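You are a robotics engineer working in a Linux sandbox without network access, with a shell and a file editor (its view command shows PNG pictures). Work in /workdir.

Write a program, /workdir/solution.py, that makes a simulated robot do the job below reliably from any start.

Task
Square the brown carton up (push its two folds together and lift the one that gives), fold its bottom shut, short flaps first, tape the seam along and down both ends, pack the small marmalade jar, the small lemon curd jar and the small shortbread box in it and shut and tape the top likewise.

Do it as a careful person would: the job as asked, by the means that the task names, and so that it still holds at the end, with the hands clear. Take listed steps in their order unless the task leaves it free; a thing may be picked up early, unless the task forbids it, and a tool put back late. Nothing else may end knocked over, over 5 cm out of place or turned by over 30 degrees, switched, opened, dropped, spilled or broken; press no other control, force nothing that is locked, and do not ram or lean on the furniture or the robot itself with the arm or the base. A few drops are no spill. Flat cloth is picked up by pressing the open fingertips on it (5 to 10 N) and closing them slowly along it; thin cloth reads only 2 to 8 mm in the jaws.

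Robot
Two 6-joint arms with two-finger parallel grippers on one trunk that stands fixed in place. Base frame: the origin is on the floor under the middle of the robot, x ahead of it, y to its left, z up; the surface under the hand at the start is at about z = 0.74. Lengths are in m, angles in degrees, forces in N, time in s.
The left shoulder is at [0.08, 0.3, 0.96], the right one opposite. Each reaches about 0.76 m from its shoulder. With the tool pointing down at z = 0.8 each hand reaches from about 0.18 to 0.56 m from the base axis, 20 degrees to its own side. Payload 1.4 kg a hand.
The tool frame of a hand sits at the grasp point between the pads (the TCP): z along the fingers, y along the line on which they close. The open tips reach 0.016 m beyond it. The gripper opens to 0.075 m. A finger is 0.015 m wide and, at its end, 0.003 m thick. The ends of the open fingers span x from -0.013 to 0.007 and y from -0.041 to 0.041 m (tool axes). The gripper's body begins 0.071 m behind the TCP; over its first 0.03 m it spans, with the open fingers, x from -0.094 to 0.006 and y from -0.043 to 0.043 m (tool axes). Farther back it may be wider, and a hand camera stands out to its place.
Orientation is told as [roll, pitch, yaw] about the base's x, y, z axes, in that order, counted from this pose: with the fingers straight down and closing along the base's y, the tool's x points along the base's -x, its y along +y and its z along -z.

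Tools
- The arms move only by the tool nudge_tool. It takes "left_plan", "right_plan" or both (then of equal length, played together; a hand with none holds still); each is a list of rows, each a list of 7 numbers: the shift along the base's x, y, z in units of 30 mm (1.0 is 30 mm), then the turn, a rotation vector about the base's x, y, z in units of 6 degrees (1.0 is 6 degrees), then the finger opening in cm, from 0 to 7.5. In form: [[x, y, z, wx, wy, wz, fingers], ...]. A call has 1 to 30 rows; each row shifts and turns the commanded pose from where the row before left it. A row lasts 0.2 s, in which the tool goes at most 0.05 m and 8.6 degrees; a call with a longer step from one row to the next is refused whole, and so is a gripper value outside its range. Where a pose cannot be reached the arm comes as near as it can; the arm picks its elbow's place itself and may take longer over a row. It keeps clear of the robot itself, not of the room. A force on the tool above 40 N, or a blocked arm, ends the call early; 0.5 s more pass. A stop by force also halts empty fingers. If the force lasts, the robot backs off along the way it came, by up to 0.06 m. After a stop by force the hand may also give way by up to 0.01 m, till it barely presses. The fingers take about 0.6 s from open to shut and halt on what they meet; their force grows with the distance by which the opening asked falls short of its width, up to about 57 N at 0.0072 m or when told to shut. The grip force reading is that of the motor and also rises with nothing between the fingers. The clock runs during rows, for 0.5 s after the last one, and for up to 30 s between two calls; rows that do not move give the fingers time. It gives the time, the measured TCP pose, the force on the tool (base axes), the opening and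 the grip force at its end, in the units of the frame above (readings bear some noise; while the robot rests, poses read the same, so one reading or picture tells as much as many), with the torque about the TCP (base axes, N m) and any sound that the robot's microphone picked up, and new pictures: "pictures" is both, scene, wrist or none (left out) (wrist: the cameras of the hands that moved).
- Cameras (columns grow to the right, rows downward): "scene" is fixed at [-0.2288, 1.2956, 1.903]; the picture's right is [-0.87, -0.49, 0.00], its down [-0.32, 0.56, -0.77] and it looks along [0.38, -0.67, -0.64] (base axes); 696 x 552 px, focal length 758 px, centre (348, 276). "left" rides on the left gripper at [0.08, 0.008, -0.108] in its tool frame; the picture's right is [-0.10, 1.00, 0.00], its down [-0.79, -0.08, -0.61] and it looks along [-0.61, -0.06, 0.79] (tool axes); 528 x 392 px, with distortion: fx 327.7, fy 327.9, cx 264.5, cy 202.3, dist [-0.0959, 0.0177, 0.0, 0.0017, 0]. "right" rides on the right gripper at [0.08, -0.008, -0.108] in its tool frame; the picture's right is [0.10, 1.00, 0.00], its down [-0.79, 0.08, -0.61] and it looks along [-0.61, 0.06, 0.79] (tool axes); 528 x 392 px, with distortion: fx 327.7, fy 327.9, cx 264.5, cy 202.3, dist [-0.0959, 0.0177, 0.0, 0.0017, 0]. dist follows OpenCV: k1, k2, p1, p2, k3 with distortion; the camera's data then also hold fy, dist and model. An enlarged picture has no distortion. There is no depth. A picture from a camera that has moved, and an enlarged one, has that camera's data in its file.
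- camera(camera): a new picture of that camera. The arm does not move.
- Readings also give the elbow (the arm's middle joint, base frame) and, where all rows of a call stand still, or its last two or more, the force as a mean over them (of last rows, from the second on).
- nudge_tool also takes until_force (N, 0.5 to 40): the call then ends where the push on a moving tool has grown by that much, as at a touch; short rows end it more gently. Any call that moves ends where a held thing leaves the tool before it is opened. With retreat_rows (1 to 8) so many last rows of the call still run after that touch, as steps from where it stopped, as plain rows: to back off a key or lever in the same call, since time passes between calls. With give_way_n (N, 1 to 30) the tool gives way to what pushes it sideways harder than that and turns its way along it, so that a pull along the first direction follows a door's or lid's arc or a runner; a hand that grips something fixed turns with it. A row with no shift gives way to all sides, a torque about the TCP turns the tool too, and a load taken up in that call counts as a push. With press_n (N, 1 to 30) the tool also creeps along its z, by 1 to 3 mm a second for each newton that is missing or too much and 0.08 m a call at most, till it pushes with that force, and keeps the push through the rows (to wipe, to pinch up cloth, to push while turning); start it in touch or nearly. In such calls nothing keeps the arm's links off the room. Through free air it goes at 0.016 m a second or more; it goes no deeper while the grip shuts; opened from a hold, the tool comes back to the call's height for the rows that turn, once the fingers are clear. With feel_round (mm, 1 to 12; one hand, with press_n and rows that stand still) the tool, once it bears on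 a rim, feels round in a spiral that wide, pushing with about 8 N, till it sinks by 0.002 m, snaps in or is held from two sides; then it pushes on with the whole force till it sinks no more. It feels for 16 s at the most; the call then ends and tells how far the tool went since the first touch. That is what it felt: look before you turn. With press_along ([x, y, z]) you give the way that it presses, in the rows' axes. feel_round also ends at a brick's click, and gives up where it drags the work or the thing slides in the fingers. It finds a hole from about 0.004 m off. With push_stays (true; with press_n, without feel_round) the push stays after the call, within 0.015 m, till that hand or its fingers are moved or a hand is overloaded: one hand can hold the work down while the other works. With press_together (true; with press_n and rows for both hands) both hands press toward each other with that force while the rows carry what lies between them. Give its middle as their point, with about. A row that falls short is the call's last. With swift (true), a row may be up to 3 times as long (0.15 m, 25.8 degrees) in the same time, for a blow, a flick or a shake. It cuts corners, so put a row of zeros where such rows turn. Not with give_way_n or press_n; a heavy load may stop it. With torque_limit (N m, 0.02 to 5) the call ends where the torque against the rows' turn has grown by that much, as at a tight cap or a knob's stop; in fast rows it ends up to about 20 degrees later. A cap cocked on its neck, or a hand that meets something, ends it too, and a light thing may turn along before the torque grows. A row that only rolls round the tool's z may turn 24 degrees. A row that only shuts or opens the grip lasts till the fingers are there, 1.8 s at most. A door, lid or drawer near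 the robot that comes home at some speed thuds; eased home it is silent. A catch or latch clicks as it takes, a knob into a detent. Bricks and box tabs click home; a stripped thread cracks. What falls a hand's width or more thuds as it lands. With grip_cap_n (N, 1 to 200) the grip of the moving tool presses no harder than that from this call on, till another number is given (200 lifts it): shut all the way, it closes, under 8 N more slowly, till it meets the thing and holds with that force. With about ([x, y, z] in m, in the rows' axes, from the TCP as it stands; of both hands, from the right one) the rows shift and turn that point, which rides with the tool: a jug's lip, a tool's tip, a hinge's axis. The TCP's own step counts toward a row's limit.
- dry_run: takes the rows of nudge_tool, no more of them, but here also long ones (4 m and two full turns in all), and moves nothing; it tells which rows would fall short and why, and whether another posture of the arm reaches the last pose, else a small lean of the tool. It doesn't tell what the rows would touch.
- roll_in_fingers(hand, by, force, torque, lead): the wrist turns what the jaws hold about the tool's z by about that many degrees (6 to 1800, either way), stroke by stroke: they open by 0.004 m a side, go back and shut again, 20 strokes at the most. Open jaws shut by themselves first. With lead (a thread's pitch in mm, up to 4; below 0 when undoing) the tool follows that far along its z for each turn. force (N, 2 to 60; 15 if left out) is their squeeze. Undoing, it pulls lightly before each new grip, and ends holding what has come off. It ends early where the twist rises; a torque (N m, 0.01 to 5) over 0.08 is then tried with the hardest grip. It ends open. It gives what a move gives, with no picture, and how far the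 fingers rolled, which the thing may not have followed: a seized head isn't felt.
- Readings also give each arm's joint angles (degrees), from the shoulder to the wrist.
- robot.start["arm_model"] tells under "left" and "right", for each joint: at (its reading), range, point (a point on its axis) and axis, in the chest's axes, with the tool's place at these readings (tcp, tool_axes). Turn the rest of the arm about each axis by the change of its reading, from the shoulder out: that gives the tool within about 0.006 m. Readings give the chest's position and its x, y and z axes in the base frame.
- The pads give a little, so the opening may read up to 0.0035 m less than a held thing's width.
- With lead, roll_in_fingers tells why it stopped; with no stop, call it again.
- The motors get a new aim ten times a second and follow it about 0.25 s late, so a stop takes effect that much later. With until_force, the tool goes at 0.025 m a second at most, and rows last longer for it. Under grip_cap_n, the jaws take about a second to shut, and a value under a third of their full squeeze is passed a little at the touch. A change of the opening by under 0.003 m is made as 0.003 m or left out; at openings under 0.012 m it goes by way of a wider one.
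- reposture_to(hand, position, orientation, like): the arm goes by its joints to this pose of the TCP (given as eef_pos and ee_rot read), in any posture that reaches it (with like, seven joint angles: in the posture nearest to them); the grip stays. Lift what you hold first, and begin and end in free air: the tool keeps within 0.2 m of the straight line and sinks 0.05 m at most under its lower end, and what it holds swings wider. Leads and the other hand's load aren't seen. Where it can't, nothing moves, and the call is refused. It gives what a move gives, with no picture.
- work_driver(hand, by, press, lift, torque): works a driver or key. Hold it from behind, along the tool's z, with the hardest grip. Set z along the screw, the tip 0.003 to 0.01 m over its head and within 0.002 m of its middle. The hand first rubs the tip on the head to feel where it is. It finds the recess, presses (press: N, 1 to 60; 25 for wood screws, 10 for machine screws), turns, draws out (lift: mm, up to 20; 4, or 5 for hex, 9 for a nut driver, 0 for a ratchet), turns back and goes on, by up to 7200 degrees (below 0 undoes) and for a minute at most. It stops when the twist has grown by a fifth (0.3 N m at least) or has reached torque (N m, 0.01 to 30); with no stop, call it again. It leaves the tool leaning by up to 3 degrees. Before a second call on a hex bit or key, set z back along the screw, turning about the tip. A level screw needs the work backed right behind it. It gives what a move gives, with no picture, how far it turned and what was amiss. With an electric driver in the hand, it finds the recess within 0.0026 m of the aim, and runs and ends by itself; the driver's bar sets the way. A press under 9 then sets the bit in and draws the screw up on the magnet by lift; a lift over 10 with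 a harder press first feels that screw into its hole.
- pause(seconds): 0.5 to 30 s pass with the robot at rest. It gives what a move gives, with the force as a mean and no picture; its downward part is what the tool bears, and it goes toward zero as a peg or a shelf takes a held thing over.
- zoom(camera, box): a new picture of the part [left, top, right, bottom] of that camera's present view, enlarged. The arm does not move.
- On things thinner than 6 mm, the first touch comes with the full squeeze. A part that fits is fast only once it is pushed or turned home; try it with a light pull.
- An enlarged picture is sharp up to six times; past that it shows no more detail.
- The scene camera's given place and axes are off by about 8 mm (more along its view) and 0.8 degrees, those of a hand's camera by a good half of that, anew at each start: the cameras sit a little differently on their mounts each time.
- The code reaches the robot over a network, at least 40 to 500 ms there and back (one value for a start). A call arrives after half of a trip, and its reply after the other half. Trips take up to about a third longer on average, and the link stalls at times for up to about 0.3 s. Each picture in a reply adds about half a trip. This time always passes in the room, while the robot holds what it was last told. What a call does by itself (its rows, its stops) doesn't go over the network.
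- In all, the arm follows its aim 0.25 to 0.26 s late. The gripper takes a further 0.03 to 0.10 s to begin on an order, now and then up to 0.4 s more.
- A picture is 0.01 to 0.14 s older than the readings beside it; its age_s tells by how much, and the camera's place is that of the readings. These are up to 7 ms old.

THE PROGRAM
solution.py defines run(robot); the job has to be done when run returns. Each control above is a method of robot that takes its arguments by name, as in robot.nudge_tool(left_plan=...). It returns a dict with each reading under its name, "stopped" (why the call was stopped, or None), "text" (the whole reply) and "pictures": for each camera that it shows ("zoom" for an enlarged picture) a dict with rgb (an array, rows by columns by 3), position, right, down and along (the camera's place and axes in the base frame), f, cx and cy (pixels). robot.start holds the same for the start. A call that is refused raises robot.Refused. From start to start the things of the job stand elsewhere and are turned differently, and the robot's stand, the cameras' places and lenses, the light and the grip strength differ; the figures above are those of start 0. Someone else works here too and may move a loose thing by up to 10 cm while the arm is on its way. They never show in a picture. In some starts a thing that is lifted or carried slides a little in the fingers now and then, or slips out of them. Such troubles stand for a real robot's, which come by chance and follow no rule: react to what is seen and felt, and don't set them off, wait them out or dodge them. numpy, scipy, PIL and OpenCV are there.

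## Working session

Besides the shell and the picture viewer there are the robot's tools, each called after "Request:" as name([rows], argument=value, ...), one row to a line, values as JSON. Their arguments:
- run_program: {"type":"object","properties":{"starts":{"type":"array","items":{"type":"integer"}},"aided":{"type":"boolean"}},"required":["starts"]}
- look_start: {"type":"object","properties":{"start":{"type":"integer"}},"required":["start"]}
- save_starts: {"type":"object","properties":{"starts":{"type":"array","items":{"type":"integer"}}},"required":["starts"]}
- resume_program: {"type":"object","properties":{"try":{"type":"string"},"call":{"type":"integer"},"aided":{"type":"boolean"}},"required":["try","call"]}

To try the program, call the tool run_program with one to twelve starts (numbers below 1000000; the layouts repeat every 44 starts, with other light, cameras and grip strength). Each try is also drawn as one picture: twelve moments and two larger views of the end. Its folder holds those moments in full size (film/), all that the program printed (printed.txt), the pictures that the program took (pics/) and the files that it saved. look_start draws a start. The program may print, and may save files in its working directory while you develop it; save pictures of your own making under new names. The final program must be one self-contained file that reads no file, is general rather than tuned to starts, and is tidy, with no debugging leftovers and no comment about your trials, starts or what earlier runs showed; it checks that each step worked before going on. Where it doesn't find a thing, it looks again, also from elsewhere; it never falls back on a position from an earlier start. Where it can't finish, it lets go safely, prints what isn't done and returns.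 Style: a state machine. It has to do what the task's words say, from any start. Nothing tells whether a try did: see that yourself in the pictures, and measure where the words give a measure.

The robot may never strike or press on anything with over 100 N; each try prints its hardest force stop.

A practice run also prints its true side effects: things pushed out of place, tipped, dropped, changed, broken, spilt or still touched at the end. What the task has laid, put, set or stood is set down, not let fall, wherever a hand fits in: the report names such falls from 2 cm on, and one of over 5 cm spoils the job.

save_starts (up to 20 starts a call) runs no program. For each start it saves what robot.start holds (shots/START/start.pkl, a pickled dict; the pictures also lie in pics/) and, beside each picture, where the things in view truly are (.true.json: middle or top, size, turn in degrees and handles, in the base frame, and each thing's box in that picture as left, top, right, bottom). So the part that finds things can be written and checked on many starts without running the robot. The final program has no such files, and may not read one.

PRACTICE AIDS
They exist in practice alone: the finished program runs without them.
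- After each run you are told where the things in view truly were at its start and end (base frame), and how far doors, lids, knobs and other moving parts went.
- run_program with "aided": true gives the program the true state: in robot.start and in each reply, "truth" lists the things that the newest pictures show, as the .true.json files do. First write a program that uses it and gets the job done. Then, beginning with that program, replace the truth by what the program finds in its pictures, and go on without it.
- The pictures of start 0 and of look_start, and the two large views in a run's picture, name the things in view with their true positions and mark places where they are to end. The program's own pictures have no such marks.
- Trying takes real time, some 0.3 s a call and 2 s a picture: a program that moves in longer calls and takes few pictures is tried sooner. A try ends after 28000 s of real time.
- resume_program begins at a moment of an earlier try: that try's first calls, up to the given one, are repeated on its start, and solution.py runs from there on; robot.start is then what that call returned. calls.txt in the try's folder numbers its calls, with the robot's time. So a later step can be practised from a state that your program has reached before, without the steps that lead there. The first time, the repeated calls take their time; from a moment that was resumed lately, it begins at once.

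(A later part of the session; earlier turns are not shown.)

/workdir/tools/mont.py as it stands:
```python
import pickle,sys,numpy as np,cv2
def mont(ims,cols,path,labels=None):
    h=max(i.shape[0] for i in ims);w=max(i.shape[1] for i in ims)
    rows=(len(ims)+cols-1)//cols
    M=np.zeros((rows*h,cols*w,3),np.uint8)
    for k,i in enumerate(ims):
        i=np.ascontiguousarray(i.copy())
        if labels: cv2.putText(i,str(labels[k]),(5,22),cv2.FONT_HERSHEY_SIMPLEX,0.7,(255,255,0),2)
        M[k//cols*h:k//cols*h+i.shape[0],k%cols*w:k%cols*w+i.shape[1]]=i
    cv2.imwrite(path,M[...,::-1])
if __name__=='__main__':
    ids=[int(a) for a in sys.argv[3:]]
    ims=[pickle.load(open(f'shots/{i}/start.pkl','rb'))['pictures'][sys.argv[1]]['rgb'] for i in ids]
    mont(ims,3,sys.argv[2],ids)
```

```bash
cd /workdir && cat exp/e9.py exp/g5.py exp/g6.py exp/g7.py exp/g9.py; cat tools/tape.py tools/clear.py tools/m.py
```

```text
def run(robot):
    d=Dev(robot)
    c=d.truth['carton']; u=rot(EZ,c['yaw'])@EX; w=np.cross(EZ,u); C=vec(c['centre'][0],c['centre'][1],0.74)
    LF=C-0.1*u; H=C+0.1*u
    RL=aim(lean(u,48),-w); RR=aim(lean(-u,35),-w)
    L0=tip(LF-0.012*u+EZ*0.02,RL); R0=tip(H+0.16*u+EZ*0.02,RR)
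    d.mv(left=[shifted(L0,EZ*0.1),L0],right=[shifted(R0,EZ*0.1),R0],grip=0,free=True)
    d.settle(HANDS,0.003,1)
    d.mv(left=shifted(L0,-EZ*0.028),right=shifted(R0,-EZ*0.028),step=0.008); d.show('touch')
    z={h:tip_of(d.at(h))[2] for h in HANDS}
    L2=tip(LF-0.012*u+EZ*(z['left']-0.74),RL)
    ang=lambda: d.truth['carton left wall']['now']
    R1=tip(H+0.16*u+EZ*(z['right']-0.74+0.005),RR)
    d.mv(left=(L2,-EZ*8),right=R1,step=0.01); d.show('set')
    d.mv(right=shifted(R1,-u*0.036),step=0.006); d.show('in')
    s=(tip_of(d.at('right'))-tip_of(R1))@u
    R2=shifted(R1,u*(s+0.006)-EZ*0.002)
    d.mv(right=R2,grip=0.8,rest=3); d.mv(right=(R2,-EZ*4)); d.show('down')
    d.mv(left=(L2,u*3-EZ*8),right=(shifted(R2,-u*0.004),-u*9-EZ*2)); d.show('F9')
    R2=shifted(R2,u*((tip_of(d.at('right'))-tip_of(R2))@u+0.002))
    def arc(th,F,r=0.14):
        b=u*r*math.cos(math.radians(th))+EZ*r*math.sin(math.radians(th))
        return shifted(R2,b-u*0.14-EZ*0.005),-unit(b+0.2*u)*F
    F=25
    d.mv(left=(L2,u*(F-4)-EZ*8),right=(R2,-u*F-EZ*2)); d.show(f'F{F}'); pass
    d.mv(right=arc(12,F),step=0.006); d.show('lift'); d.pic('right'); d.angles()
    if ang()<5: return
    d.mv(left=[(L2,u*10-EZ*8),(L2,u*6-EZ*8)],right=[arc(20,14),arc(30,9)],step=0.008); 
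    d.mv(left=(L2,u*3-EZ*8),right=[arc(40,7),arc(50,6),arc(60,6)],step=0.012); 
    dn=lambda th,F: (arc(th,0)[0],-EZ*F)
    d.mv(right=[arc(70,6),arc(80,6),dn(88,6)],step=0.012); d.show('88'); d.pic('right'); d.angles()
    d.k.update(u=u,w=w,R2=R2,L2=L2,C=C); d.mark('sq')
    d.mv(left=[shifted(L2,-u*0.02+EZ*0.02),shifted(L2,-u*0.12+EZ*0.15)]); d.show('away'); d.zoom_at(C,0.5); d.angles()
    for th in (105,120,135):
        d.mv(right=[dn(th-7,6),dn(th,6)],step=0.012); d.show(th); d.zoom_at(C,0.5); d.angles()
    d.mv(right=[dn(125,3),dn(115,2),dn(105,0),shifted(dn(95,0)[0],EZ*0.005),shifted(dn(80,0)[0],EZ*0.05)],step=0.012); d.show('back'); d.zoom_at(C,0.5); d.angles()
    d.mv(left=pose(vec(.28,.3,.96),DOWN),right=pose(vec(.28,-.3,.96),DOWN)); d.zoom_at(C,0.5); d.angles()
    d.mark('tube')
def run(robot):
    d=Dev(robot,('020','tube')); l=['left']; r=['right']; cal17(d,HANDS)
    d.pic('scene'); d.pic('right'); u=rot(EZ,d.truth['carton']['yaw'])@EX; w=np.cross(EZ,u); C=vec(*d.truth['carton back wall']['centre']); log(C,u); LAM=42; DU=.045
    def look(tag): d.show(tag); d.zoom_at(M+EZ*.15,.45); d.angles()
    P=pose(C+u*DU-w*0.092+EZ*0.004,pinch_R(w,68,LAM))
    d.mv(right=[shifted(P,-P[:3,2]*.06+EZ*0.04),shifted(P,-P[:3,2]*.05)],grip=6,free=True); d.settle(r,0.003,1)
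    d.mv(right=P,step=0.015); d.fingers('right',0); M=C-EZ*.14; look('pinch'); assert d.width('right')>.0005
    u=rot(EZ,-85)@EX; w2=np.cross(EZ,u); M=vec(.37,0,.74)
    S=lambda a,dz,psi: pose(stand_at(M,w2,a,dz,psi,DU)[:3,3],pinch_R(w2,psi,LAM))
    d.mv(right=[shifted(P,EZ*0.04),pose(P[:3,3]+EZ*0.10,pinch_R(w,42,LAM)),S(28,.02,22)],step=0.02)
    d.mv(right=[S(*s) for s in ((26,0,20),(17,0,13),(8,0,6),(0,0,0))],step=0.012); d.settle(r,.003,1)
    d.mv(right=(d.goal('right'),-EZ*4)); look('held'); d.mark('held')
    M,u,w=frame(d)
    S=lambda out: tip(M-u*(.108+out)-w*.055+EZ*.14,rot(u,15)@aim(lean(u,52),-u))
    d.mv(left=[shifted(S(.08),EZ*.06),S(.05)],grip=0,free=True); d.settle(l,.003,1)
    d.mv(left=S(-.004),step=.008); look('pre'); M,u,w=frame(d)
    P=lambda h,phi,f=0,**k: (over_pose(h,M,u,phi,**k),f*normal(SIDE[h]*u,phi))
    d.mv(left=[S(.025),P('left',0,out=.02)],step=.02); d.settle(l,.003,1)
    d.mv(left=[P('left',0),P('left',15,2)]+[P('left',a,3) for a in (30,45,60,75,90,105,120)],step=.012); look('L120'); M,u,w=frame(d)
    d.mv(left=[P('left',105),P('left',80,out=.02),shifted(P('left',60,out=.02)[0],EZ*.03-u*.06)],step=.03); d.mark('left')
    G=d.goal('right'); d.mv(right=G); d.fingers('right',6)
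    d.mv(right=[turned(shifted(G,u*.06+EZ*.05),G[:3,3]+EZ*.05,u,25),pose(G[:3,3]+u*.15+EZ*.03-w*.03,aim(lean(w,45),-w))]); look('free'); M,u,w=frame(d)
    Z=lambda depth,g: (straddle(M,u,depth,g,gap=.008,dw=-.026,mu=8),0*EZ,g*100)
    d.mv(left=[Z(-.09,.065)],free=True); d.mv(left=Z(-.04,.065)); d.settle(l,.003,1)
    d.mv(left=[Z(.0,.065),Z(.02,.065),Z(.04,.065)],step=.012); look('in')
    d.mv(left=[Z(.04,g) for g in (.05,.035,.022,.012)],step=.004); look('squeezed')
    d.mv(left=[Z(.04,.04),Z(.02,.06),Z(-.03,.065),Z(-.09,.065)],step=.02); look('out'); M,u,w=frame(d); d.mark('over')
    K=dict(du=.07,lam=55)
    H=hold_pose('left',M,u,**K); d.mv(left=[shifted(H,-H[:3,2]*.07)],grip=5,free=True); d.settle(l,.003,1)
    d.mv(left=H,step=.02); d.fingers('left',0); d.mv(left=(H,-EZ*4)); look('held'); M,u,w=frame(d)
    k=dict(dd=.05,end=-.015)
    d.mv(right=[shifted(P('right',0,out=.05,**k)[0],EZ*.02),P('right',0,out=.02,**k)],grip=0,free=True); d.settle(r,.003,1)
    d.mv(right=[P('right',0,**k),P('right',15,1,**k)]+[P('right',a,3,**k) for a in (30,45,60,75,90,98)],step=.015); look('R98'); d.k.update(M=M,u=u); d.mark('shorts')
    d.mv(left=[(hold_pose('left',M,u,a,**K),-EZ*4) for a in (15,30,42)],step=.012); look('twist'); d.mark('twisted')
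    if d.truth['carton back bottom flap']['now']<22: return
    Q=lambda h,side,phi,f=0,**k: (long_pose(h,M,u,side,phi,**k),f*normal(-side*w,phi))
    d.mv(right=[P('right',80,out=.01,**k),shifted(P('right',30,out=.02,**k)[0],EZ*.04),shifted(Q('right',-1,0,out=.025)[0],EZ*.04),Q('right',-1,0,out=.025)],step=.03); d.settle(r,.003,1); look('front0')
    d.mv(right=[Q('right',-1,a,f) for a,f in ((0,0),(15,2),(30,3),(45,4))],step=.012); look('front45')
    if d.truth['carton front bottom flap']['now']<25: return
    d.mv(right=[Q('right',-1,a,5) for a in (60,75,92)],step=.012); look('front90'); d.mark('front')
    G=d.goal('left'); d.mv(left=G); d.fingers('left',4)
    B=lambda *a,**k: Q('left',1,*a,beta=0,**k)
    d.mv(left=[shifted(G,-u*.07+EZ*.03),(shifted(B(15,out=.02)[0],-u*.06+EZ*.02),0*EZ,0),B(15,out=.02)],step=.03); look('back0')
    d.mv(left=[B(a,f) for a,f in ((20,0),(35,2),(50,3),(70,4),(92,5))],step=.012); look('back90'); d.mark('both')
    d.mv(left=shifted(B(50,out=.02)[0],EZ*.02),right=[shifted(Q('right',-1,50,out=.02)[0],EZ*.02),pose(vec(.42,-.3,.95),aim(lean(EX,20),-EX))]); look('rest'); M,u,w=frame(d)
    d.mv(left=seam_pose(M,u,.06),grip=7.5); d.settle(l,.003,1)
    d.mv(left=[(seam_pose(M,u,.02),-EZ*4),(seam_pose(M,u,0),-EZ*9)],step=.012); look('shut'); d.k.update(zip('Muw',frame(d))); d.mark('shut')
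def run(robot):
    d=Dev(robot,('041','held')); l=['left']; r=['right']; M,u,w=frame(d)
    def look(tag): d.show(tag); d.zoom_at(M+EZ*.15,.45); d.angles()
    S=lambda out: tip(M-u*(.108+out)-w*.055+EZ*.14,rot(u,15)@aim(lean(u,52),-u))
    d.mv(left=[shifted(S(.08),EZ*.06),S(.05)],grip=0,free=True); d.settle(l,.003,1)
    d.mv(left=S(-.004),step=.008); look('pre'); M,u,w=frame(d)
    P=lambda h,phi,f=0,**k: (short_pose(h,M,u,phi,**{'end':.045,**k}),f*normal(SIDE[h]*u,phi))
    d.mv(left=[S(.025),P('left',0,out=.02)],step=.02); d.settle(l,.003,1)
    d.mv(left=[P('left',0),P('left',15,2)]+[P('left',a,3) for a in (30,45,60,75,90,100)],step=.012); look('L100')
    d.mv(left=[P('left',75,out=.01),shifted(P('left',50,out=.02)[0],EZ*.02-u*.06)],step=.03); d.mark('left')
    G=d.goal('right'); d.mv(right=G); d.fingers('right',6)
    d.mv(right=[turned(shifted(G,u*.06+EZ*.05),G[:3,3]+EZ*.05,u,25),pose(G[:3,3]+u*.15+EZ*.03-w*.03,aim(lean(w,45),-w))]); look('free'); M,u,w=frame(d)
    Z=lambda phi,f=0,**k: (lambda z: (z[0],-EZ*f,z[2]))(squeeze_pose(M,u,phi,**k))
    up=lambda z,v: (shifted(z[0],v),0*EZ,z[2])
    d.mv(left=[up(Z(50),EZ*.04-u*.04),up(Z(50),EZ*.025)],free=True); d.settle(l,.003,1)
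    d.mv(left=[Z(50),Z(70,2),Z(90,3),Z(105,3)],step=.012); look('in')
    d.mv(left=[Z(a,3) for a in (120,135)],step=.012); look('135')
    d.mv(left=[Z(150,1),Z(160),Z(172)],step=.004,rest=2); look('squeezed')
    d.mv(left=[Z(150),Z(130),Z(105),up(Z(80),EZ*.01),up(Z(80),EZ*.06-u*.04)],step=.02); look('out'); M,u,w=frame(d); d.mark('over'); assert d.truth['carton left bottom flap']['now']>80
    K=dict(du=.07,lam=55)
    H=hold_pose('left',M,u,**K); d.mv(left=[shifted(H,-H[:3,2]*.07)],grip=5,free=True); d.settle(l,.003,1)
    d.mv(left=H,step=.02); d.fingers('left',0); d.mv(left=(H,-EZ*4)); look('held'); M,u,w=frame(d)
    k=dict(dd=.07,end=-.005)
    d.mv(right=[shifted(P('right',0,out=.05,**k)[0],EZ*.02),P('right',0,out=.02,**k)],grip=0,free=True); d.settle(r,.003,1)
    d.mv(right=[P('right',0,**k),P('right',15,1,**k)]+[P('right',a,3,**k) for a in (30,45,60,75,90,98)],step=.015); look('R98'); d.k.update(M=M,u=u); d.mark('shorts')
    d.mv(left=[(hold_pose('left',M,u,a,**K),-EZ*4) for a in (15,30,42)],step=.012); look('twist'); d.mark('twisted')
    if d.truth['carton back bottom flap']['now']<22: return
    Q=lambda h,side,phi,f=0,**k: (long_pose(h,M,u,side,phi,**k),f*normal(-side*w,phi))
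    d.mv(right=[P('right',80,out=.01,**k),shifted(P('right',30,out=.02,**k)[0],EZ*.04),shifted(Q('right',-1,0,out=.025)[0],EZ*.04),Q('right',-1,0,out=.025)],step=.03); d.settle(r,.003,1); look('front0')
    d.mv(right=[Q('right',-1,a,f) for a,f in ((0,0),(15,2),(30,3),(45,4))],step=.012); look('front45')
    if d.truth['carton front bottom flap']['now']<25: return
    d.mv(right=[Q('right',-1,a,5) for a in (60,75,92)],step=.012); look('front90'); d.mark('front')
    G=d.goal('left'); d.mv(left=G); d.fingers('left',4)
    B=lambda *a,**k: Q('left',1,*a,beta=0,**k)
    d.mv(left=[shifted(G,-u*.07+EZ*.03),(shifted(B(15,out=.02)[0],-u*.06+EZ*.02),0*EZ,0),B(15,out=.02)],step=.03); look('back0')
    d.mv(left=[B(a,f) for a,f in ((20,0),(35,2),(50,3),(70,4),(92,5))],step=.012); look('back90'); d.mark('both')
    d.mv(left=shifted(B(50,out=.02)[0],EZ*.02),right=[shifted(Q('right',-1,50,out=.02)[0],EZ*.02),pose(vec(.42,-.3,.95),aim(lean(EX,20),-EX))]); look('rest'); M,u,w=frame(d)
    d.mv(left=seam_pose(M,u,.06),grip=7.5); d.settle(l,.003,1)
    d.mv(left=[(seam_pose(M,u,.02),-EZ*4),(seam_pose(M,u,0),-EZ*9)],step=.012); look('shut'); d.k.update(zip('Muw',frame(d))); d.mark('shut')
def run(robot):
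    d=Dev(robot,('043','over')); l=['left']; r=['right']; M,u,w=frame(d)
    def look(tag): d.show(tag); d.zoom_at(M+EZ*.15,.45); d.angles()
    H=lambda a: end_pose('left',M,u,1,a,lam=74,du=.085)
    d.mv(left=[shifted(H(0),-H(0)[:3,2]*.07)],grip=5,free=True); d.settle(l,.003,1)
    d.mv(left=H(0),step=.02); d.fingers('left',0); d.mv(left=(H(0),-EZ*4)); look('held'); M,u,w=frame(d)
    P=lambda h,phi,f=0,**k: (short_pose(h,M,u,phi,dd=.07,end=-.005,**k),f*normal(SIDE[h]*u,phi))
    d.mv(right=[shifted(P('right',0,out=.05)[0],EZ*.02),P('right',0,out=.02)],grip=0,free=True); d.settle(r,.003,1)
    d.mv(right=[P('right',0),P('right',15,1)]+[P('right',a,2+a/35) for a in (30,45,60,75,90,100)],step=.015); look('R98')
    d.mv(left=[(H(a),-EZ*5) for a in (15,30,42)],step=.012)
    B=lambda phi,f=0,**k: (long_pose('right',M,u,1,phi,du=.05,beta=0,r=.05,**k),-EZ*f)
    G=d.goal('right')
    d.mv(right=[shifted(G,EZ*.03-w*.015),shifted(G,EZ*.085-w*.015+u*.01),shifted(B(62)[0],EZ*.05)],step=.03)
    d.mv(left=[(H(a),-EZ*6) for a in (52,64)],step=.012); look('twist'); M,u,w=frame(d); d.mark('twisted')
    d.mv(right=[shifted(B(62)[0],EZ*.015)]); d.settle(r,.003,1)
    d.mv(right=[B(62,1),B(68,4)],step=.01); look('taken')
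    G=d.goal('left'); d.mv(left=G,grip=1.5,rest=2); d.mv(left=shifted(G,-G[:3,2]*.06)); look('off')
    d.mv(right=[B(78,5),B(90,9)],step=.012); look('back90'); M,u,w=frame(d); d.mark('back')
    A=lambda *a,**k: arc_pose(M,u,*a,**k)
    d.mv(left=[(shifted(A(0,.02),-u*.06+EZ*.05),0*EZ,5.5),shifted(A(0,.02),EZ*.03),A(0,.015)],free=True); d.settle(l,.003,1)
    d.mv(left=[(A(a),normal(w,a)*(1+a/20)) for a in (0,15,30,45)],step=.012); look('A45')
    d.mv(left=[(A(a),normal(w,a)*(1+a/11)) for a in (60,75,90)],step=.012); look('A90')
    G=d.goal('right'); d.mv(right=[shifted(G,EZ*.03),pose(vec(.42,-.3,.95),aim(lean(EX,20),-EX))]); look('one'); d.k.update(zip('Muw',frame(d))); d.mark('shut')
    if d.truth['carton front bottom flap']['now']<70: return
    g=d.truth['red tape gun']; G0=pose(vec(*g['centre']),rot(EZ,g['yaw']))
    N=grasp(0,0,-.08); V=grasp(15,1,-.045); a=d.arms['right']
    up=lambda T,z=0.08: shifted(T,EZ*z)
    d.mv(right=[up(G0@N,.15),up(G0@N,.05)],grip=6,free=True,step=.045,deg=8); d.settle(r,.003,1); d.mv(right=G0@N,step=0.02); d.fingers('right',0)
    a.load=4.5; a.load_point=apply(inv(N),vec(-.02,0,0)); G1=pose(vec(.40,-.375,.769),rot(EZ,-95))
    d.mv(right=[up(G0@N,.06),up(G1@N,.06),G1@N],step=0.02,deg=7); a.load=0; d.mv(right=G1@N); d.fingers('right',6)
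    d.mv(right=up(G1@N,.08)); d.zoom_at(G1[:3,3],.5); d.angles(1)
    g=d.truth['red tape gun']; G1=pose(vec(*g['centre']),rot(EZ,g['yaw']))
    T=up(G1@V,.08); d.mv(right=[pose(T[:3,3],DOWN),T,up(G1@V,.05)],deg=8,free=True); d.settle(r); d.mv(right=G1@V,step=0.015); d.settle(r); d.fingers('right',0); d.show('rev',r)
    a.load=4.5; a.load_point=apply(inv(V),vec(-.02,0,0)); a.push_point=apply(inv(V),ROLLER)
    d.mv(right=up(G1@V,.12),step=0.02); d.pic('scene'); d.angles(1)
    d.k.update(V=V,G1=G1); d.mark('armed')
def run(robot):
    d=Dev(robot,('045','twisted')); l=['left']; r=['right']; M,u,w=frame(d)
    def look(tag): d.show(tag); d.zoom_at(M+EZ*.15,.45); d.angles()
    H=lambda a: end_pose('left',M,u,1,a,lam=74,du=.085)
    H0=d.goal('left'); H=lambda a: turned(H0,M+w*.072+EZ*.162,u,a-64)
    Q=lambda phi,f=0,**k: (long_pose('right',M,u,-1,phi,du=.01,lam=50,**k),f*normal(w,phi))
    d.mv(left=(H(44),-EZ*3),right=shifted(d.goal('right'),u*.06+EZ*.02-w*.08)); H1=shifted(turned(H(44),M,EZ,15),vec(.385,-.05,.74)-M)
    d.mv(left=(H1,-EZ*2.5),step=.01,deg=3); d.mv(left=(H1,-EZ*5)); look('moved'); M,u,w=frame(d); H=lambda a: turned(H1,M+w*.072+EZ*.162,u,a-44)
    d.mv(left=(H(44),-EZ*5),right=[shifted(Q(0,out=.025)[0],EZ*.03),Q(0,out=.02)]); d.settle(r,.003,1); look('front0')
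    def brace(T,q,press):
        F=-w*(q[1]@w)*.8; return T,np.r_[F-EZ*press,np.cross((tip_of(q[0])-tip_of(T))*vec(1,1,0),F)]
    qs=[Q(a,f) for a,f in ((0,0),(15,3),(30,5),(45,6))]
    d.mv(left=[brace(H(44),q,7) for q in qs],right=qs,step=.012); look('front45')
    qs=[Q(60,7),Q(75,8),Q(90,11)]
    d.mv(left=[brace(H(44),q,6) for q in qs],right=qs,step=.012); look('front90')
    if d.truth['carton front bottom flap']['now']<80: return
    d.mv(left=[(H(64),-EZ*5),(H(36),-EZ*1)],step=.012); d.mv(left=H(36),grip=3,rest=2); d.mv(left=shifted(H(36),-H(36)[:3,2]*.055)); look('off'); M,u,w=frame(d); d.mark('front')
    A=lambda *a,**k: both_pose(M,u,1,*a,r=.05,g=.046,ins=.04,lam=52,**k)
    d.mv(left=[(shifted(A(30,.02),-u*.08+EZ*.03),0*EZ,4.6),shifted(A(30,.015),EZ*.02),A(30,.01)],free=True); d.settle(l,.003,1)
    G=d.goal('right')
    d.mv(left=[(A(a,rho=-10),normal(-w,a)*f) for a,f in ((30,1),(45,5),(60,7),(75,9))],right=[(G,-EZ*10+w*f) for f in (0,2,3,2)],step=.012); look('A75')
    d.mv(left=[(A(90,rho=-8),-EZ*11-w*2),(A(90),-EZ*16)],right=(G,-EZ*8),step=.012); look('A90')
    G=d.goal('right'); d.mv(right=[shifted(G,EZ*.03),pose(vec(.42,-.3,.95),aim(lean(EX,20),-EX))]); look('one'); d.k.update(zip('Muw',frame(d))); d.mark('shut')
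    if min(d.truth[f'carton {n} bottom flap']['now'] for n in ('front','back'))<70: return
    g=d.truth['red tape gun']; G0=pose(vec(*g['centre']),rot(EZ,g['yaw']))
    N=grasp(0,0,-.08); V=grasp(15,1,-.045); a=d.arms['right']
    up=lambda T,z=0.08: shifted(T,EZ*z)
    d.mv(right=[up(G0@N,.15),up(G0@N,.05)],grip=6,free=True,step=.045,deg=8); d.settle(r,.003,1); d.mv(right=G0@N,step=0.02); d.fingers('right',0)
    a.load=4.5; a.load_point=apply(inv(N),vec(-.02,0,0)); G1=pose(vec(.40,-.375,.769),rot(EZ,-95))
    d.mv(right=[up(G0@N,.06),up(G1@N,.06),G1@N],step=0.02,deg=7); a.load=0; d.mv(right=G1@N); d.fingers('right',6)
    d.mv(right=up(G1@N,.08)); d.zoom_at(G1[:3,3],.5); d.angles(1)
    g=d.truth['red tape gun']; G1=pose(vec(*g['centre']),rot(EZ,g['yaw']))
    T=up(G1@V,.08); d.mv(right=[pose(T[:3,3],DOWN),T,up(G1@V,.05)],deg=8,free=True); d.settle(r); d.mv(right=G1@V,step=0.015); d.settle(r); d.fingers('right',0); d.show('rev',r)
    a.load=4.5; a.load_point=apply(inv(V),vec(-.02,0,0)); a.push_point=apply(inv(V),ROLLER)
    d.mv(right=up(G1@V,.12),step=0.02); d.pic('scene'); d.angles(1)
    d.k.update(V=V,G1=G1); d.mark('armed')
    t=-u
    def look(tag,cam=True):
        d.show(tag); log('   roller',mm((apply(d.at('right')@inv(V),ROLLER)-M)@np.c_[t,w,EZ])); d.zoom_at(M+EZ*.2-t*.1,.6); d.angles(1)
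    M,u,w=frame(d); t=-u
    P=lambda s,z,p,f=0*EZ: (gun_pose(M+t*s+EZ*z,t,p)@V,f)
    A,B=d.goal('right'),P(-.2,.16,5)[0]
    for k in (.35,.7,1): d.mv(right=blend(A,B,k)); look(k)
    d.mv(right=P(-.14,.115,5)); d.settle(r); look('near'); d.mark('near')
    d.mv(right=[P(-.116,.115,5),P(-.116,.115,5,t*6)],step=.006,rest=2); look('touch')
    d.mv(right=[P(-.116,.16,5,t*6)],step=.006); look('up')
    C=lambda a,p,F: P(-.104-.012*math.cos(math.radians(a)),.164+.012*math.sin(math.radians(a)),p,normal(t,a)*F)
    d.mv(right=[C(0,5,6),C(45,10,7),C(90,15,8),P(-.07,.176,15,-EZ*8)],step=.006); look('top'); d.mark('top')
    d.mv(right=[P(-.02,.176,15,-EZ*8)],step=.008); look('mid')
    for x in d.seen:
        if 'tape' in x['name']: log(x)
exec(open('/workdir/tools/clear.py').read())
def gunpts():
    a=np.arange(0,6.28,.2); P=[]
    for z in (-.027,0,.027):
        P.append(np.c_[.0365+.053*np.cos(a),.0095+.053*np.sin(a),z+0*a]); 
    P.append(grid((-.1535,-.025),(-.028,-.004),(-.016,.016),.012)); P.append(grid((.08,.1415),(-.0505,-.0245),(-.029,.029),.012))
    return np.vstack(P)
GP=gunpts()
from scipy.spatial.distance import cdist
def ggap(G,L,g):
    b=balls('left',L,g); return int(1000*(cdist(apply(G,GP),b[:,:3])-b[:,3]).min())
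if __name__=='__main__':
 for az,M in ((-84,vec(.386,-.005,.74)),(-72,vec(.38,-.05,.74))):
  u=rot(EZ,az)@EX; t=-u; V=grasp(15,1,-.045)
  Ls=[tip(M-u*du+EZ*.164,aim(lean(u,lam),-u)) for du,lam in ((.052,45),(.085,65))]
  print('az',az)
  for s,z,ps in ((-.116,.115,(-10,0,10)),(-.116,.164,(0,10,20)),(-.07,.176,(0,20,45)),(-.03,.176,(0,20,45)),(.03,.176,(0,20,45)),(.104,.176,(20,45,60)),(.116,.115,(45,60,75))):
    o=[]
    for p in ps:
        G=gun_pose(M+t*s+EZ*z,t,p); T=G@V
        if solve_arm('right',T) is None: o.append((p,None)); continue
        o.append((p,int(joint_margin('right',T)),[(gap(L,T,.04,.022),ggap(G,L,.04)) for L in Ls] if s<.05 else ''))
    print('  ',s,z,o)
import sys; sys.path.insert(0,'/workdir/src')
exec(open('/workdir/src/kin.py').read()); exec(open('/workdir/src/motion.py').read()); exec(open('/workdir/src/gun.py').read()); exec(open('/workdir/src/box.py').read())
np.set_printoptions(precision=3,suppress=True,linewidth=200)
def grid(x,y,z,s=.006):
    g=[np.linspace(a,b,max(2,int(abs(b-a)/s)+1)) if a!=b else [a] for a,b in (x,y,z)]
    return np.stack(np.meshgrid(*g,indexing='ij'),-1).reshape(-1,3)
ZS=[-.06,-.05,-.04,-.02,0,.016]
def gripper(g=0,skip=0):
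    P=[]
    for z in np.arange(.016-skip,-.06,-.004):
        x0=np.interp(z,ZS,[-.098,-.098,-.068,-.04,-.02,-.006]); t=np.interp(z,ZS,[.026,.023,.02,.012,.008,.003])
        for s in (1,-1): P.append(grid((x0,.007),(s*g/2,s*(g/2+t)),(z,z)))
    P.append(grid((-.094,.006),(-.045,.045),(-.085,-.06),.008))
    a=np.arange(0,6.28,.25)
    for z in np.arange(-.085,-.2,-.01): P.append(np.c_[-.044+.031*np.cos(a),.031*np.sin(a),z+0*a])
    P.append(grid((.069,.101),(-.024,.024),(-.141,-.105),.008)); P.append(grid((-.02,.07),(-.012,.012),(-.133,-.117),.008))
    return np.vstack(P)
def boxdist(P,T,half):
    q=np.abs((P-T[:3,3])@T[:3,:3])-half
    return (np.linalg.norm(np.maximum(q,0),axis=1)+np.minimum(q.max(1),0)).min()
def panels(M,u,ph,zc=.856):
    """left,right,front,back flaps + walls"""
    w=np.cross(EZ,u); out={}
    for n,o,half,dist,hz,phi in (('l',-u,.067,.102,.0415,ph[0]),('r',u,.067,.102,.0415,ph[1]),('f',-w,.099,.072,.0455,ph[2]),('b',w,.099,.072,.0455,ph[3])):
        a=np.cross(EZ,o); c=vec(M[0],M[1],zc)+o*dist; d=EZ*math.cos(math.radians(phi))-o*math.sin(math.radians(phi))
        out['w'+n]=(pose(c,np.c_[a,EZ,np.cross(a,EZ)]),vec(half+.003,hz,.002))
        out[n]=(pose(c+EZ*hz+d*.0355,np.c_[a,d,np.cross(a,d)]),vec(half,.0355,.002))
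    return out
def clear(T,pan,g=0,skip=0,P=None):
    P=apply(T,gripper(g,skip) if P is None else P); return {k:int(1000*boxdist(P,*v)) for k,v in pan.items()}
def between(A,B,g=0):
    from scipy.spatial import cKDTree
    return int(1000*cKDTree(apply(A,gripper(g))).query(apply(B,gripper(g)))[0].min())
def balls(h,T,g=0):
    q=solve_arm(h,T)[0]; _,P,A=arm_frames(h,q); o=A[4]*SIDE[h]; up=unit(P[3]-P[4]); B=[]
    def cap(a,b,r):
        for t in np.linspace(0,1,max(2,int(np.linalg.norm(b-a)/.015))): B.append([*(a+t*(b-a)),r])
    cap(P[4]+o*.045+up*.008,P[4]+o*.075+up*.008,.042); cap(P[3]-A[3]*.015,P[3]+A[3]*.015,.042); cap(P[3]+o*.03,P[4]+o*.02,.04); cap(P[2],P[3],.036); cap(P[1],P[2],.04)
    G=apply(T,gripper(g)[::2]); return np.vstack([B,np.c_[G,np.zeros(len(G))]])
def gap(L,R,gl=0,gr=0):
    from scipy.spatial.distance import cdist
    a,b=balls('left',L,gl),balls('right',R,gr); return int(1000*(cdist(a[:,:3],b[:,:3])-a[:,3:]-b[:,3]).min())
#!/usr/bin/env python3
# usage: m.py run cols scale pattern...   -> view/m.png
import sys,glob,cv2,os
sys.path.insert(0,'/workdir/tools')
from mont import mont
run=sys.argv[1]
d=sorted(glob.glob(f'/workdir/runs/{run}*'))[-1] if run!='last' else sorted(glob.glob('/workdir/runs/*'),key=os.path.getmtime)[-1]
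cols=int(sys.argv[2]);sc=float(sys.argv[3])
fs=[]
for p in sys.argv[4:]:
    fs+=sorted(glob.glob(f'{d}/{p}.png' if '/' in p else f'{d}/pics/{p}.png'))
ims=[cv2.resize(cv2.imread(f)[...,::-1],None,fx=sc,fy=sc,interpolation=cv2.INTER_AREA if sc<1 else cv2.INTER_CUBIC) for f in fs]
mont(ims,cols,'/workdir/view/m.png',[os.path.basename(f)[:-4] for f in fs]);print(d,len(fs))
```

```bash
cd /workdir && ls runs/050_start17/pics | grep png | tr '\n' ' '; tail -30 runs/050_start17/calls.txt | cut -c1-200; ls runs/050_start17/film
```

```text
169_scene.png 170_left.png 172_left.png 174_left.png 176_left.png 178_left.png 181_left.png 184_left.png 187_scene.png 188_zoom.png 189_left.png 191_scene.png 192_zoom.png 127 200.7 s zoom
128 202.2 s nudge_tool
129 203.1 s nudge_tool
130 204.0 s nudge_tool
131 204.1 s zoom
132 205.4 s pause
133 205.6 s camera
134 205.9 s camera
135 208.2 s nudge_tool
136 208.4 s camera
137 211.0 s nudge_tool
138 211.2 s camera
139 212.8 s nudge_tool
140 212.9 s camera
141 214.9 s nudge_tool
142 215.1 s camera
143 217.0 s nudge_tool
144 217.1 s camera
145 218.4 s pause
146 220.5 s nudge_tool
147 220.7 s camera
148 221.9 s pause
149 225.8 s nudge_tool
150 226.0 s camera
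151 226.3 s zoom
152 226.6 s camera
153 230.0 s nudge_tool
154 230.2 s camera
155 230.5 s zoom
156 231.7 s pause
00_130s.png
01_137s.png
02_145s.png
03_163s.png
04_173s.png
05_184s.png
06_194s.png
07_204s.png
08_206s.png
09_226s.png
10_230s.png
11_232s.png
```

```bash
cd /workdir && python3 tools/m.py 050 3 0.88 '178_left' '181_left' '184_left' '189_left' '188_zoom' '192_zoom'
```

```text
/workdir/runs/050_start17 6
```

View /workdir/view/m.png

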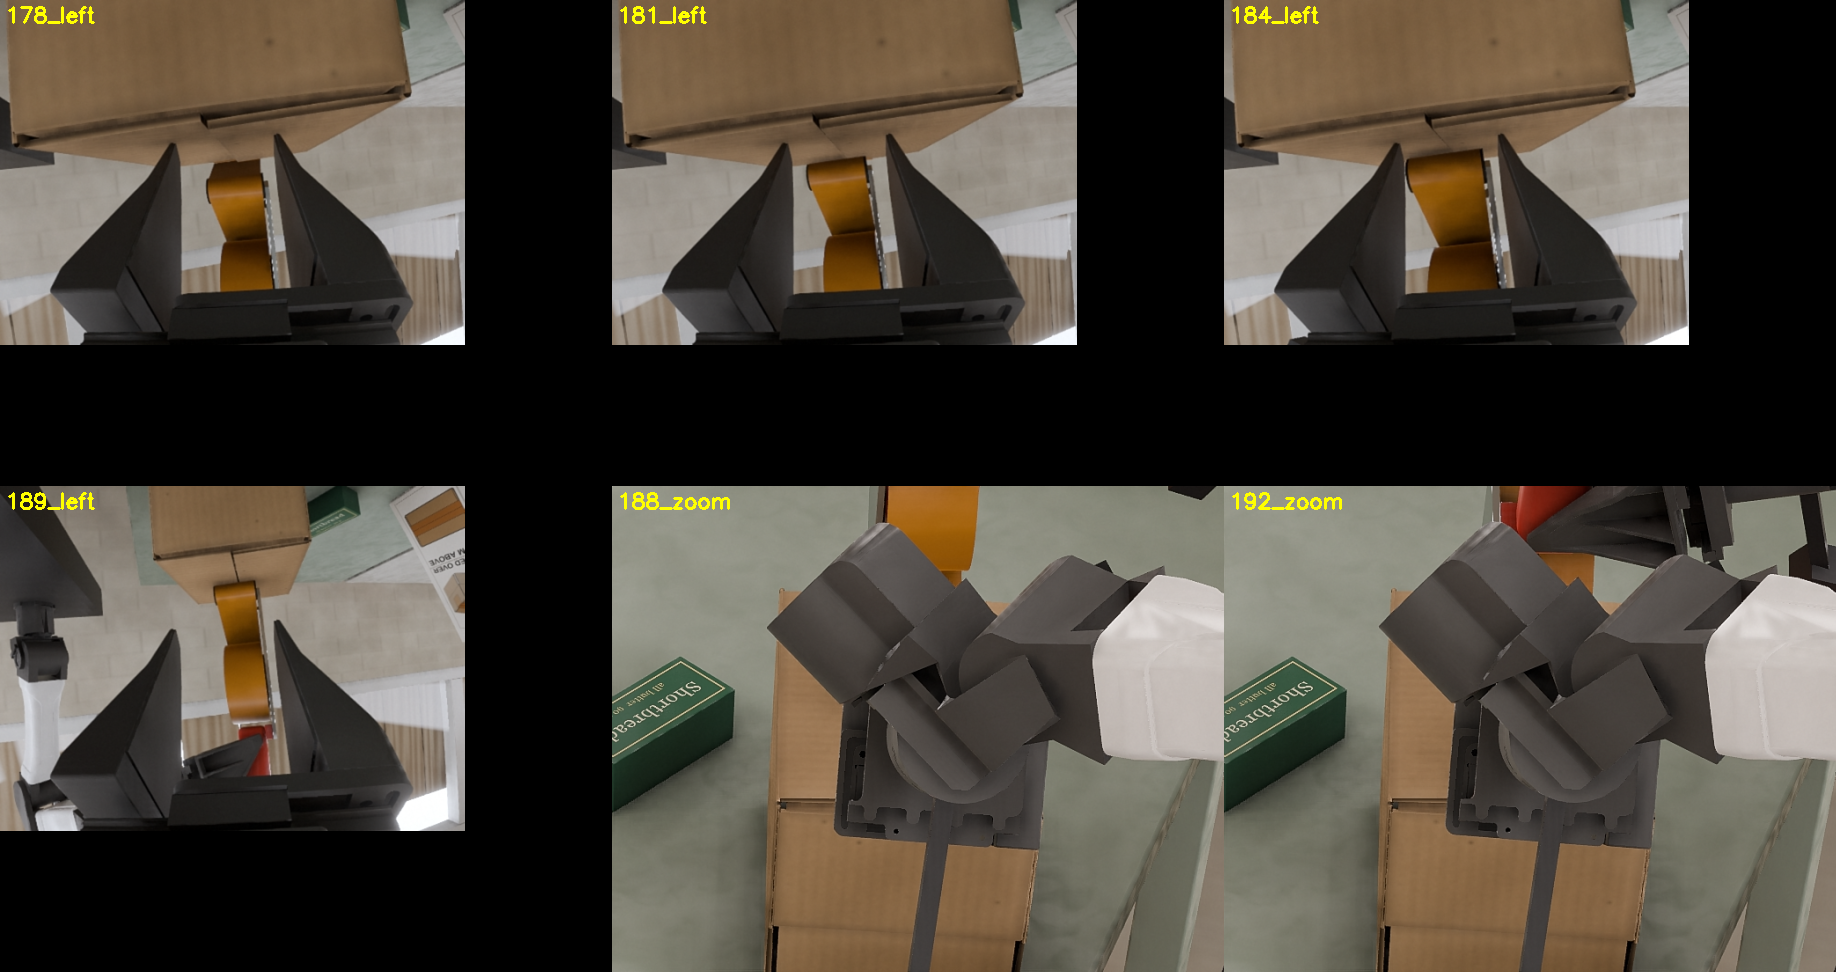

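```bash
cd /workdir && ls runs/049_start17/pics | grep png | tr '\n' ' '; ls view; ls runs/023*/pics | grep png | tr '\n' ' '
```

```text
111_zoom.png 114_zoom.png 116_zoom.png 118_zoom.png 123_zoom.png 128_zoom.png 130_zoom.png 132_zoom.png 143_zoom.png 153_scene.png 156_zoom.png 158_zoom.png 160_zoom.png 165_zoom.png 168_zoom.png 170_zoom.png 173_zoom.png 176_zoom.png a.png
b.png
l0.png
l1.png
m.png
m2.png
000_left.png 000_right.png 000_scene.png 012_zoom.png 020_zoom.png 026_right.png 032_right.png 033_zoom.png 036_right.png 037_zoom.png 
```

```bash
cd /workdir && python3 tools/m.py 049 2 1.0 '143_zoom' '160_zoom' '173_zoom' '176_zoom'
```

```text
/workdir/runs/049_start17 4
```

View /workdir/view/m.png

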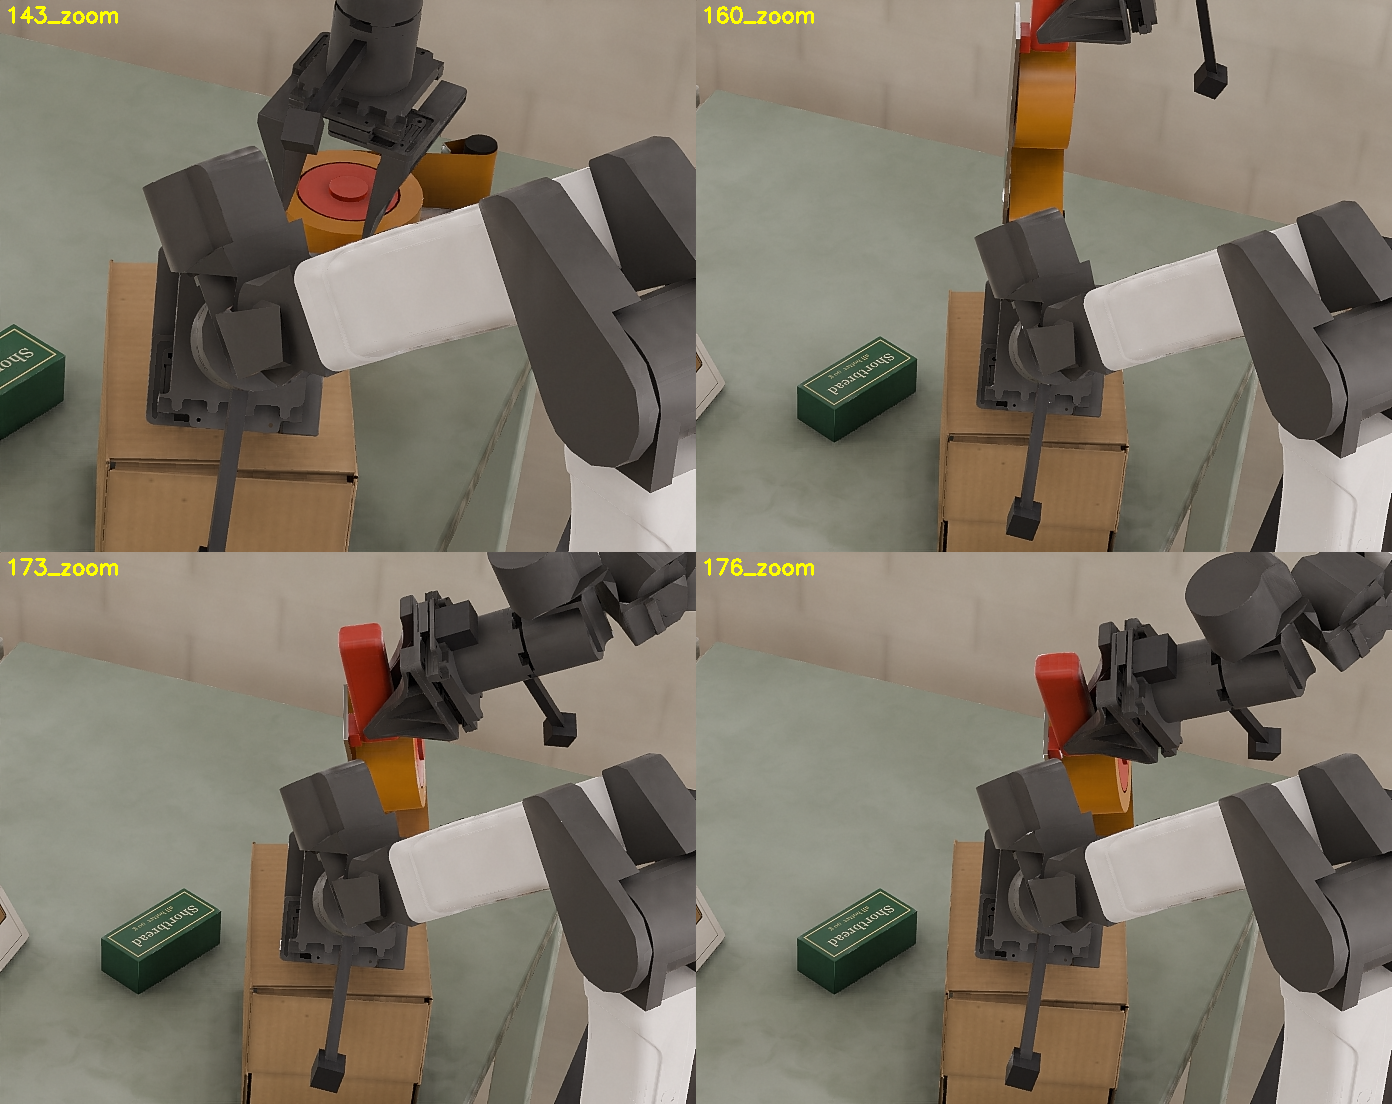

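```bash
cd /workdir && python3 tools/m.py 023 2 1.0 '012_zoom' '020_zoom' '026_right' '033_zoom'
```

```text
/workdir/runs/023_start17 4
```

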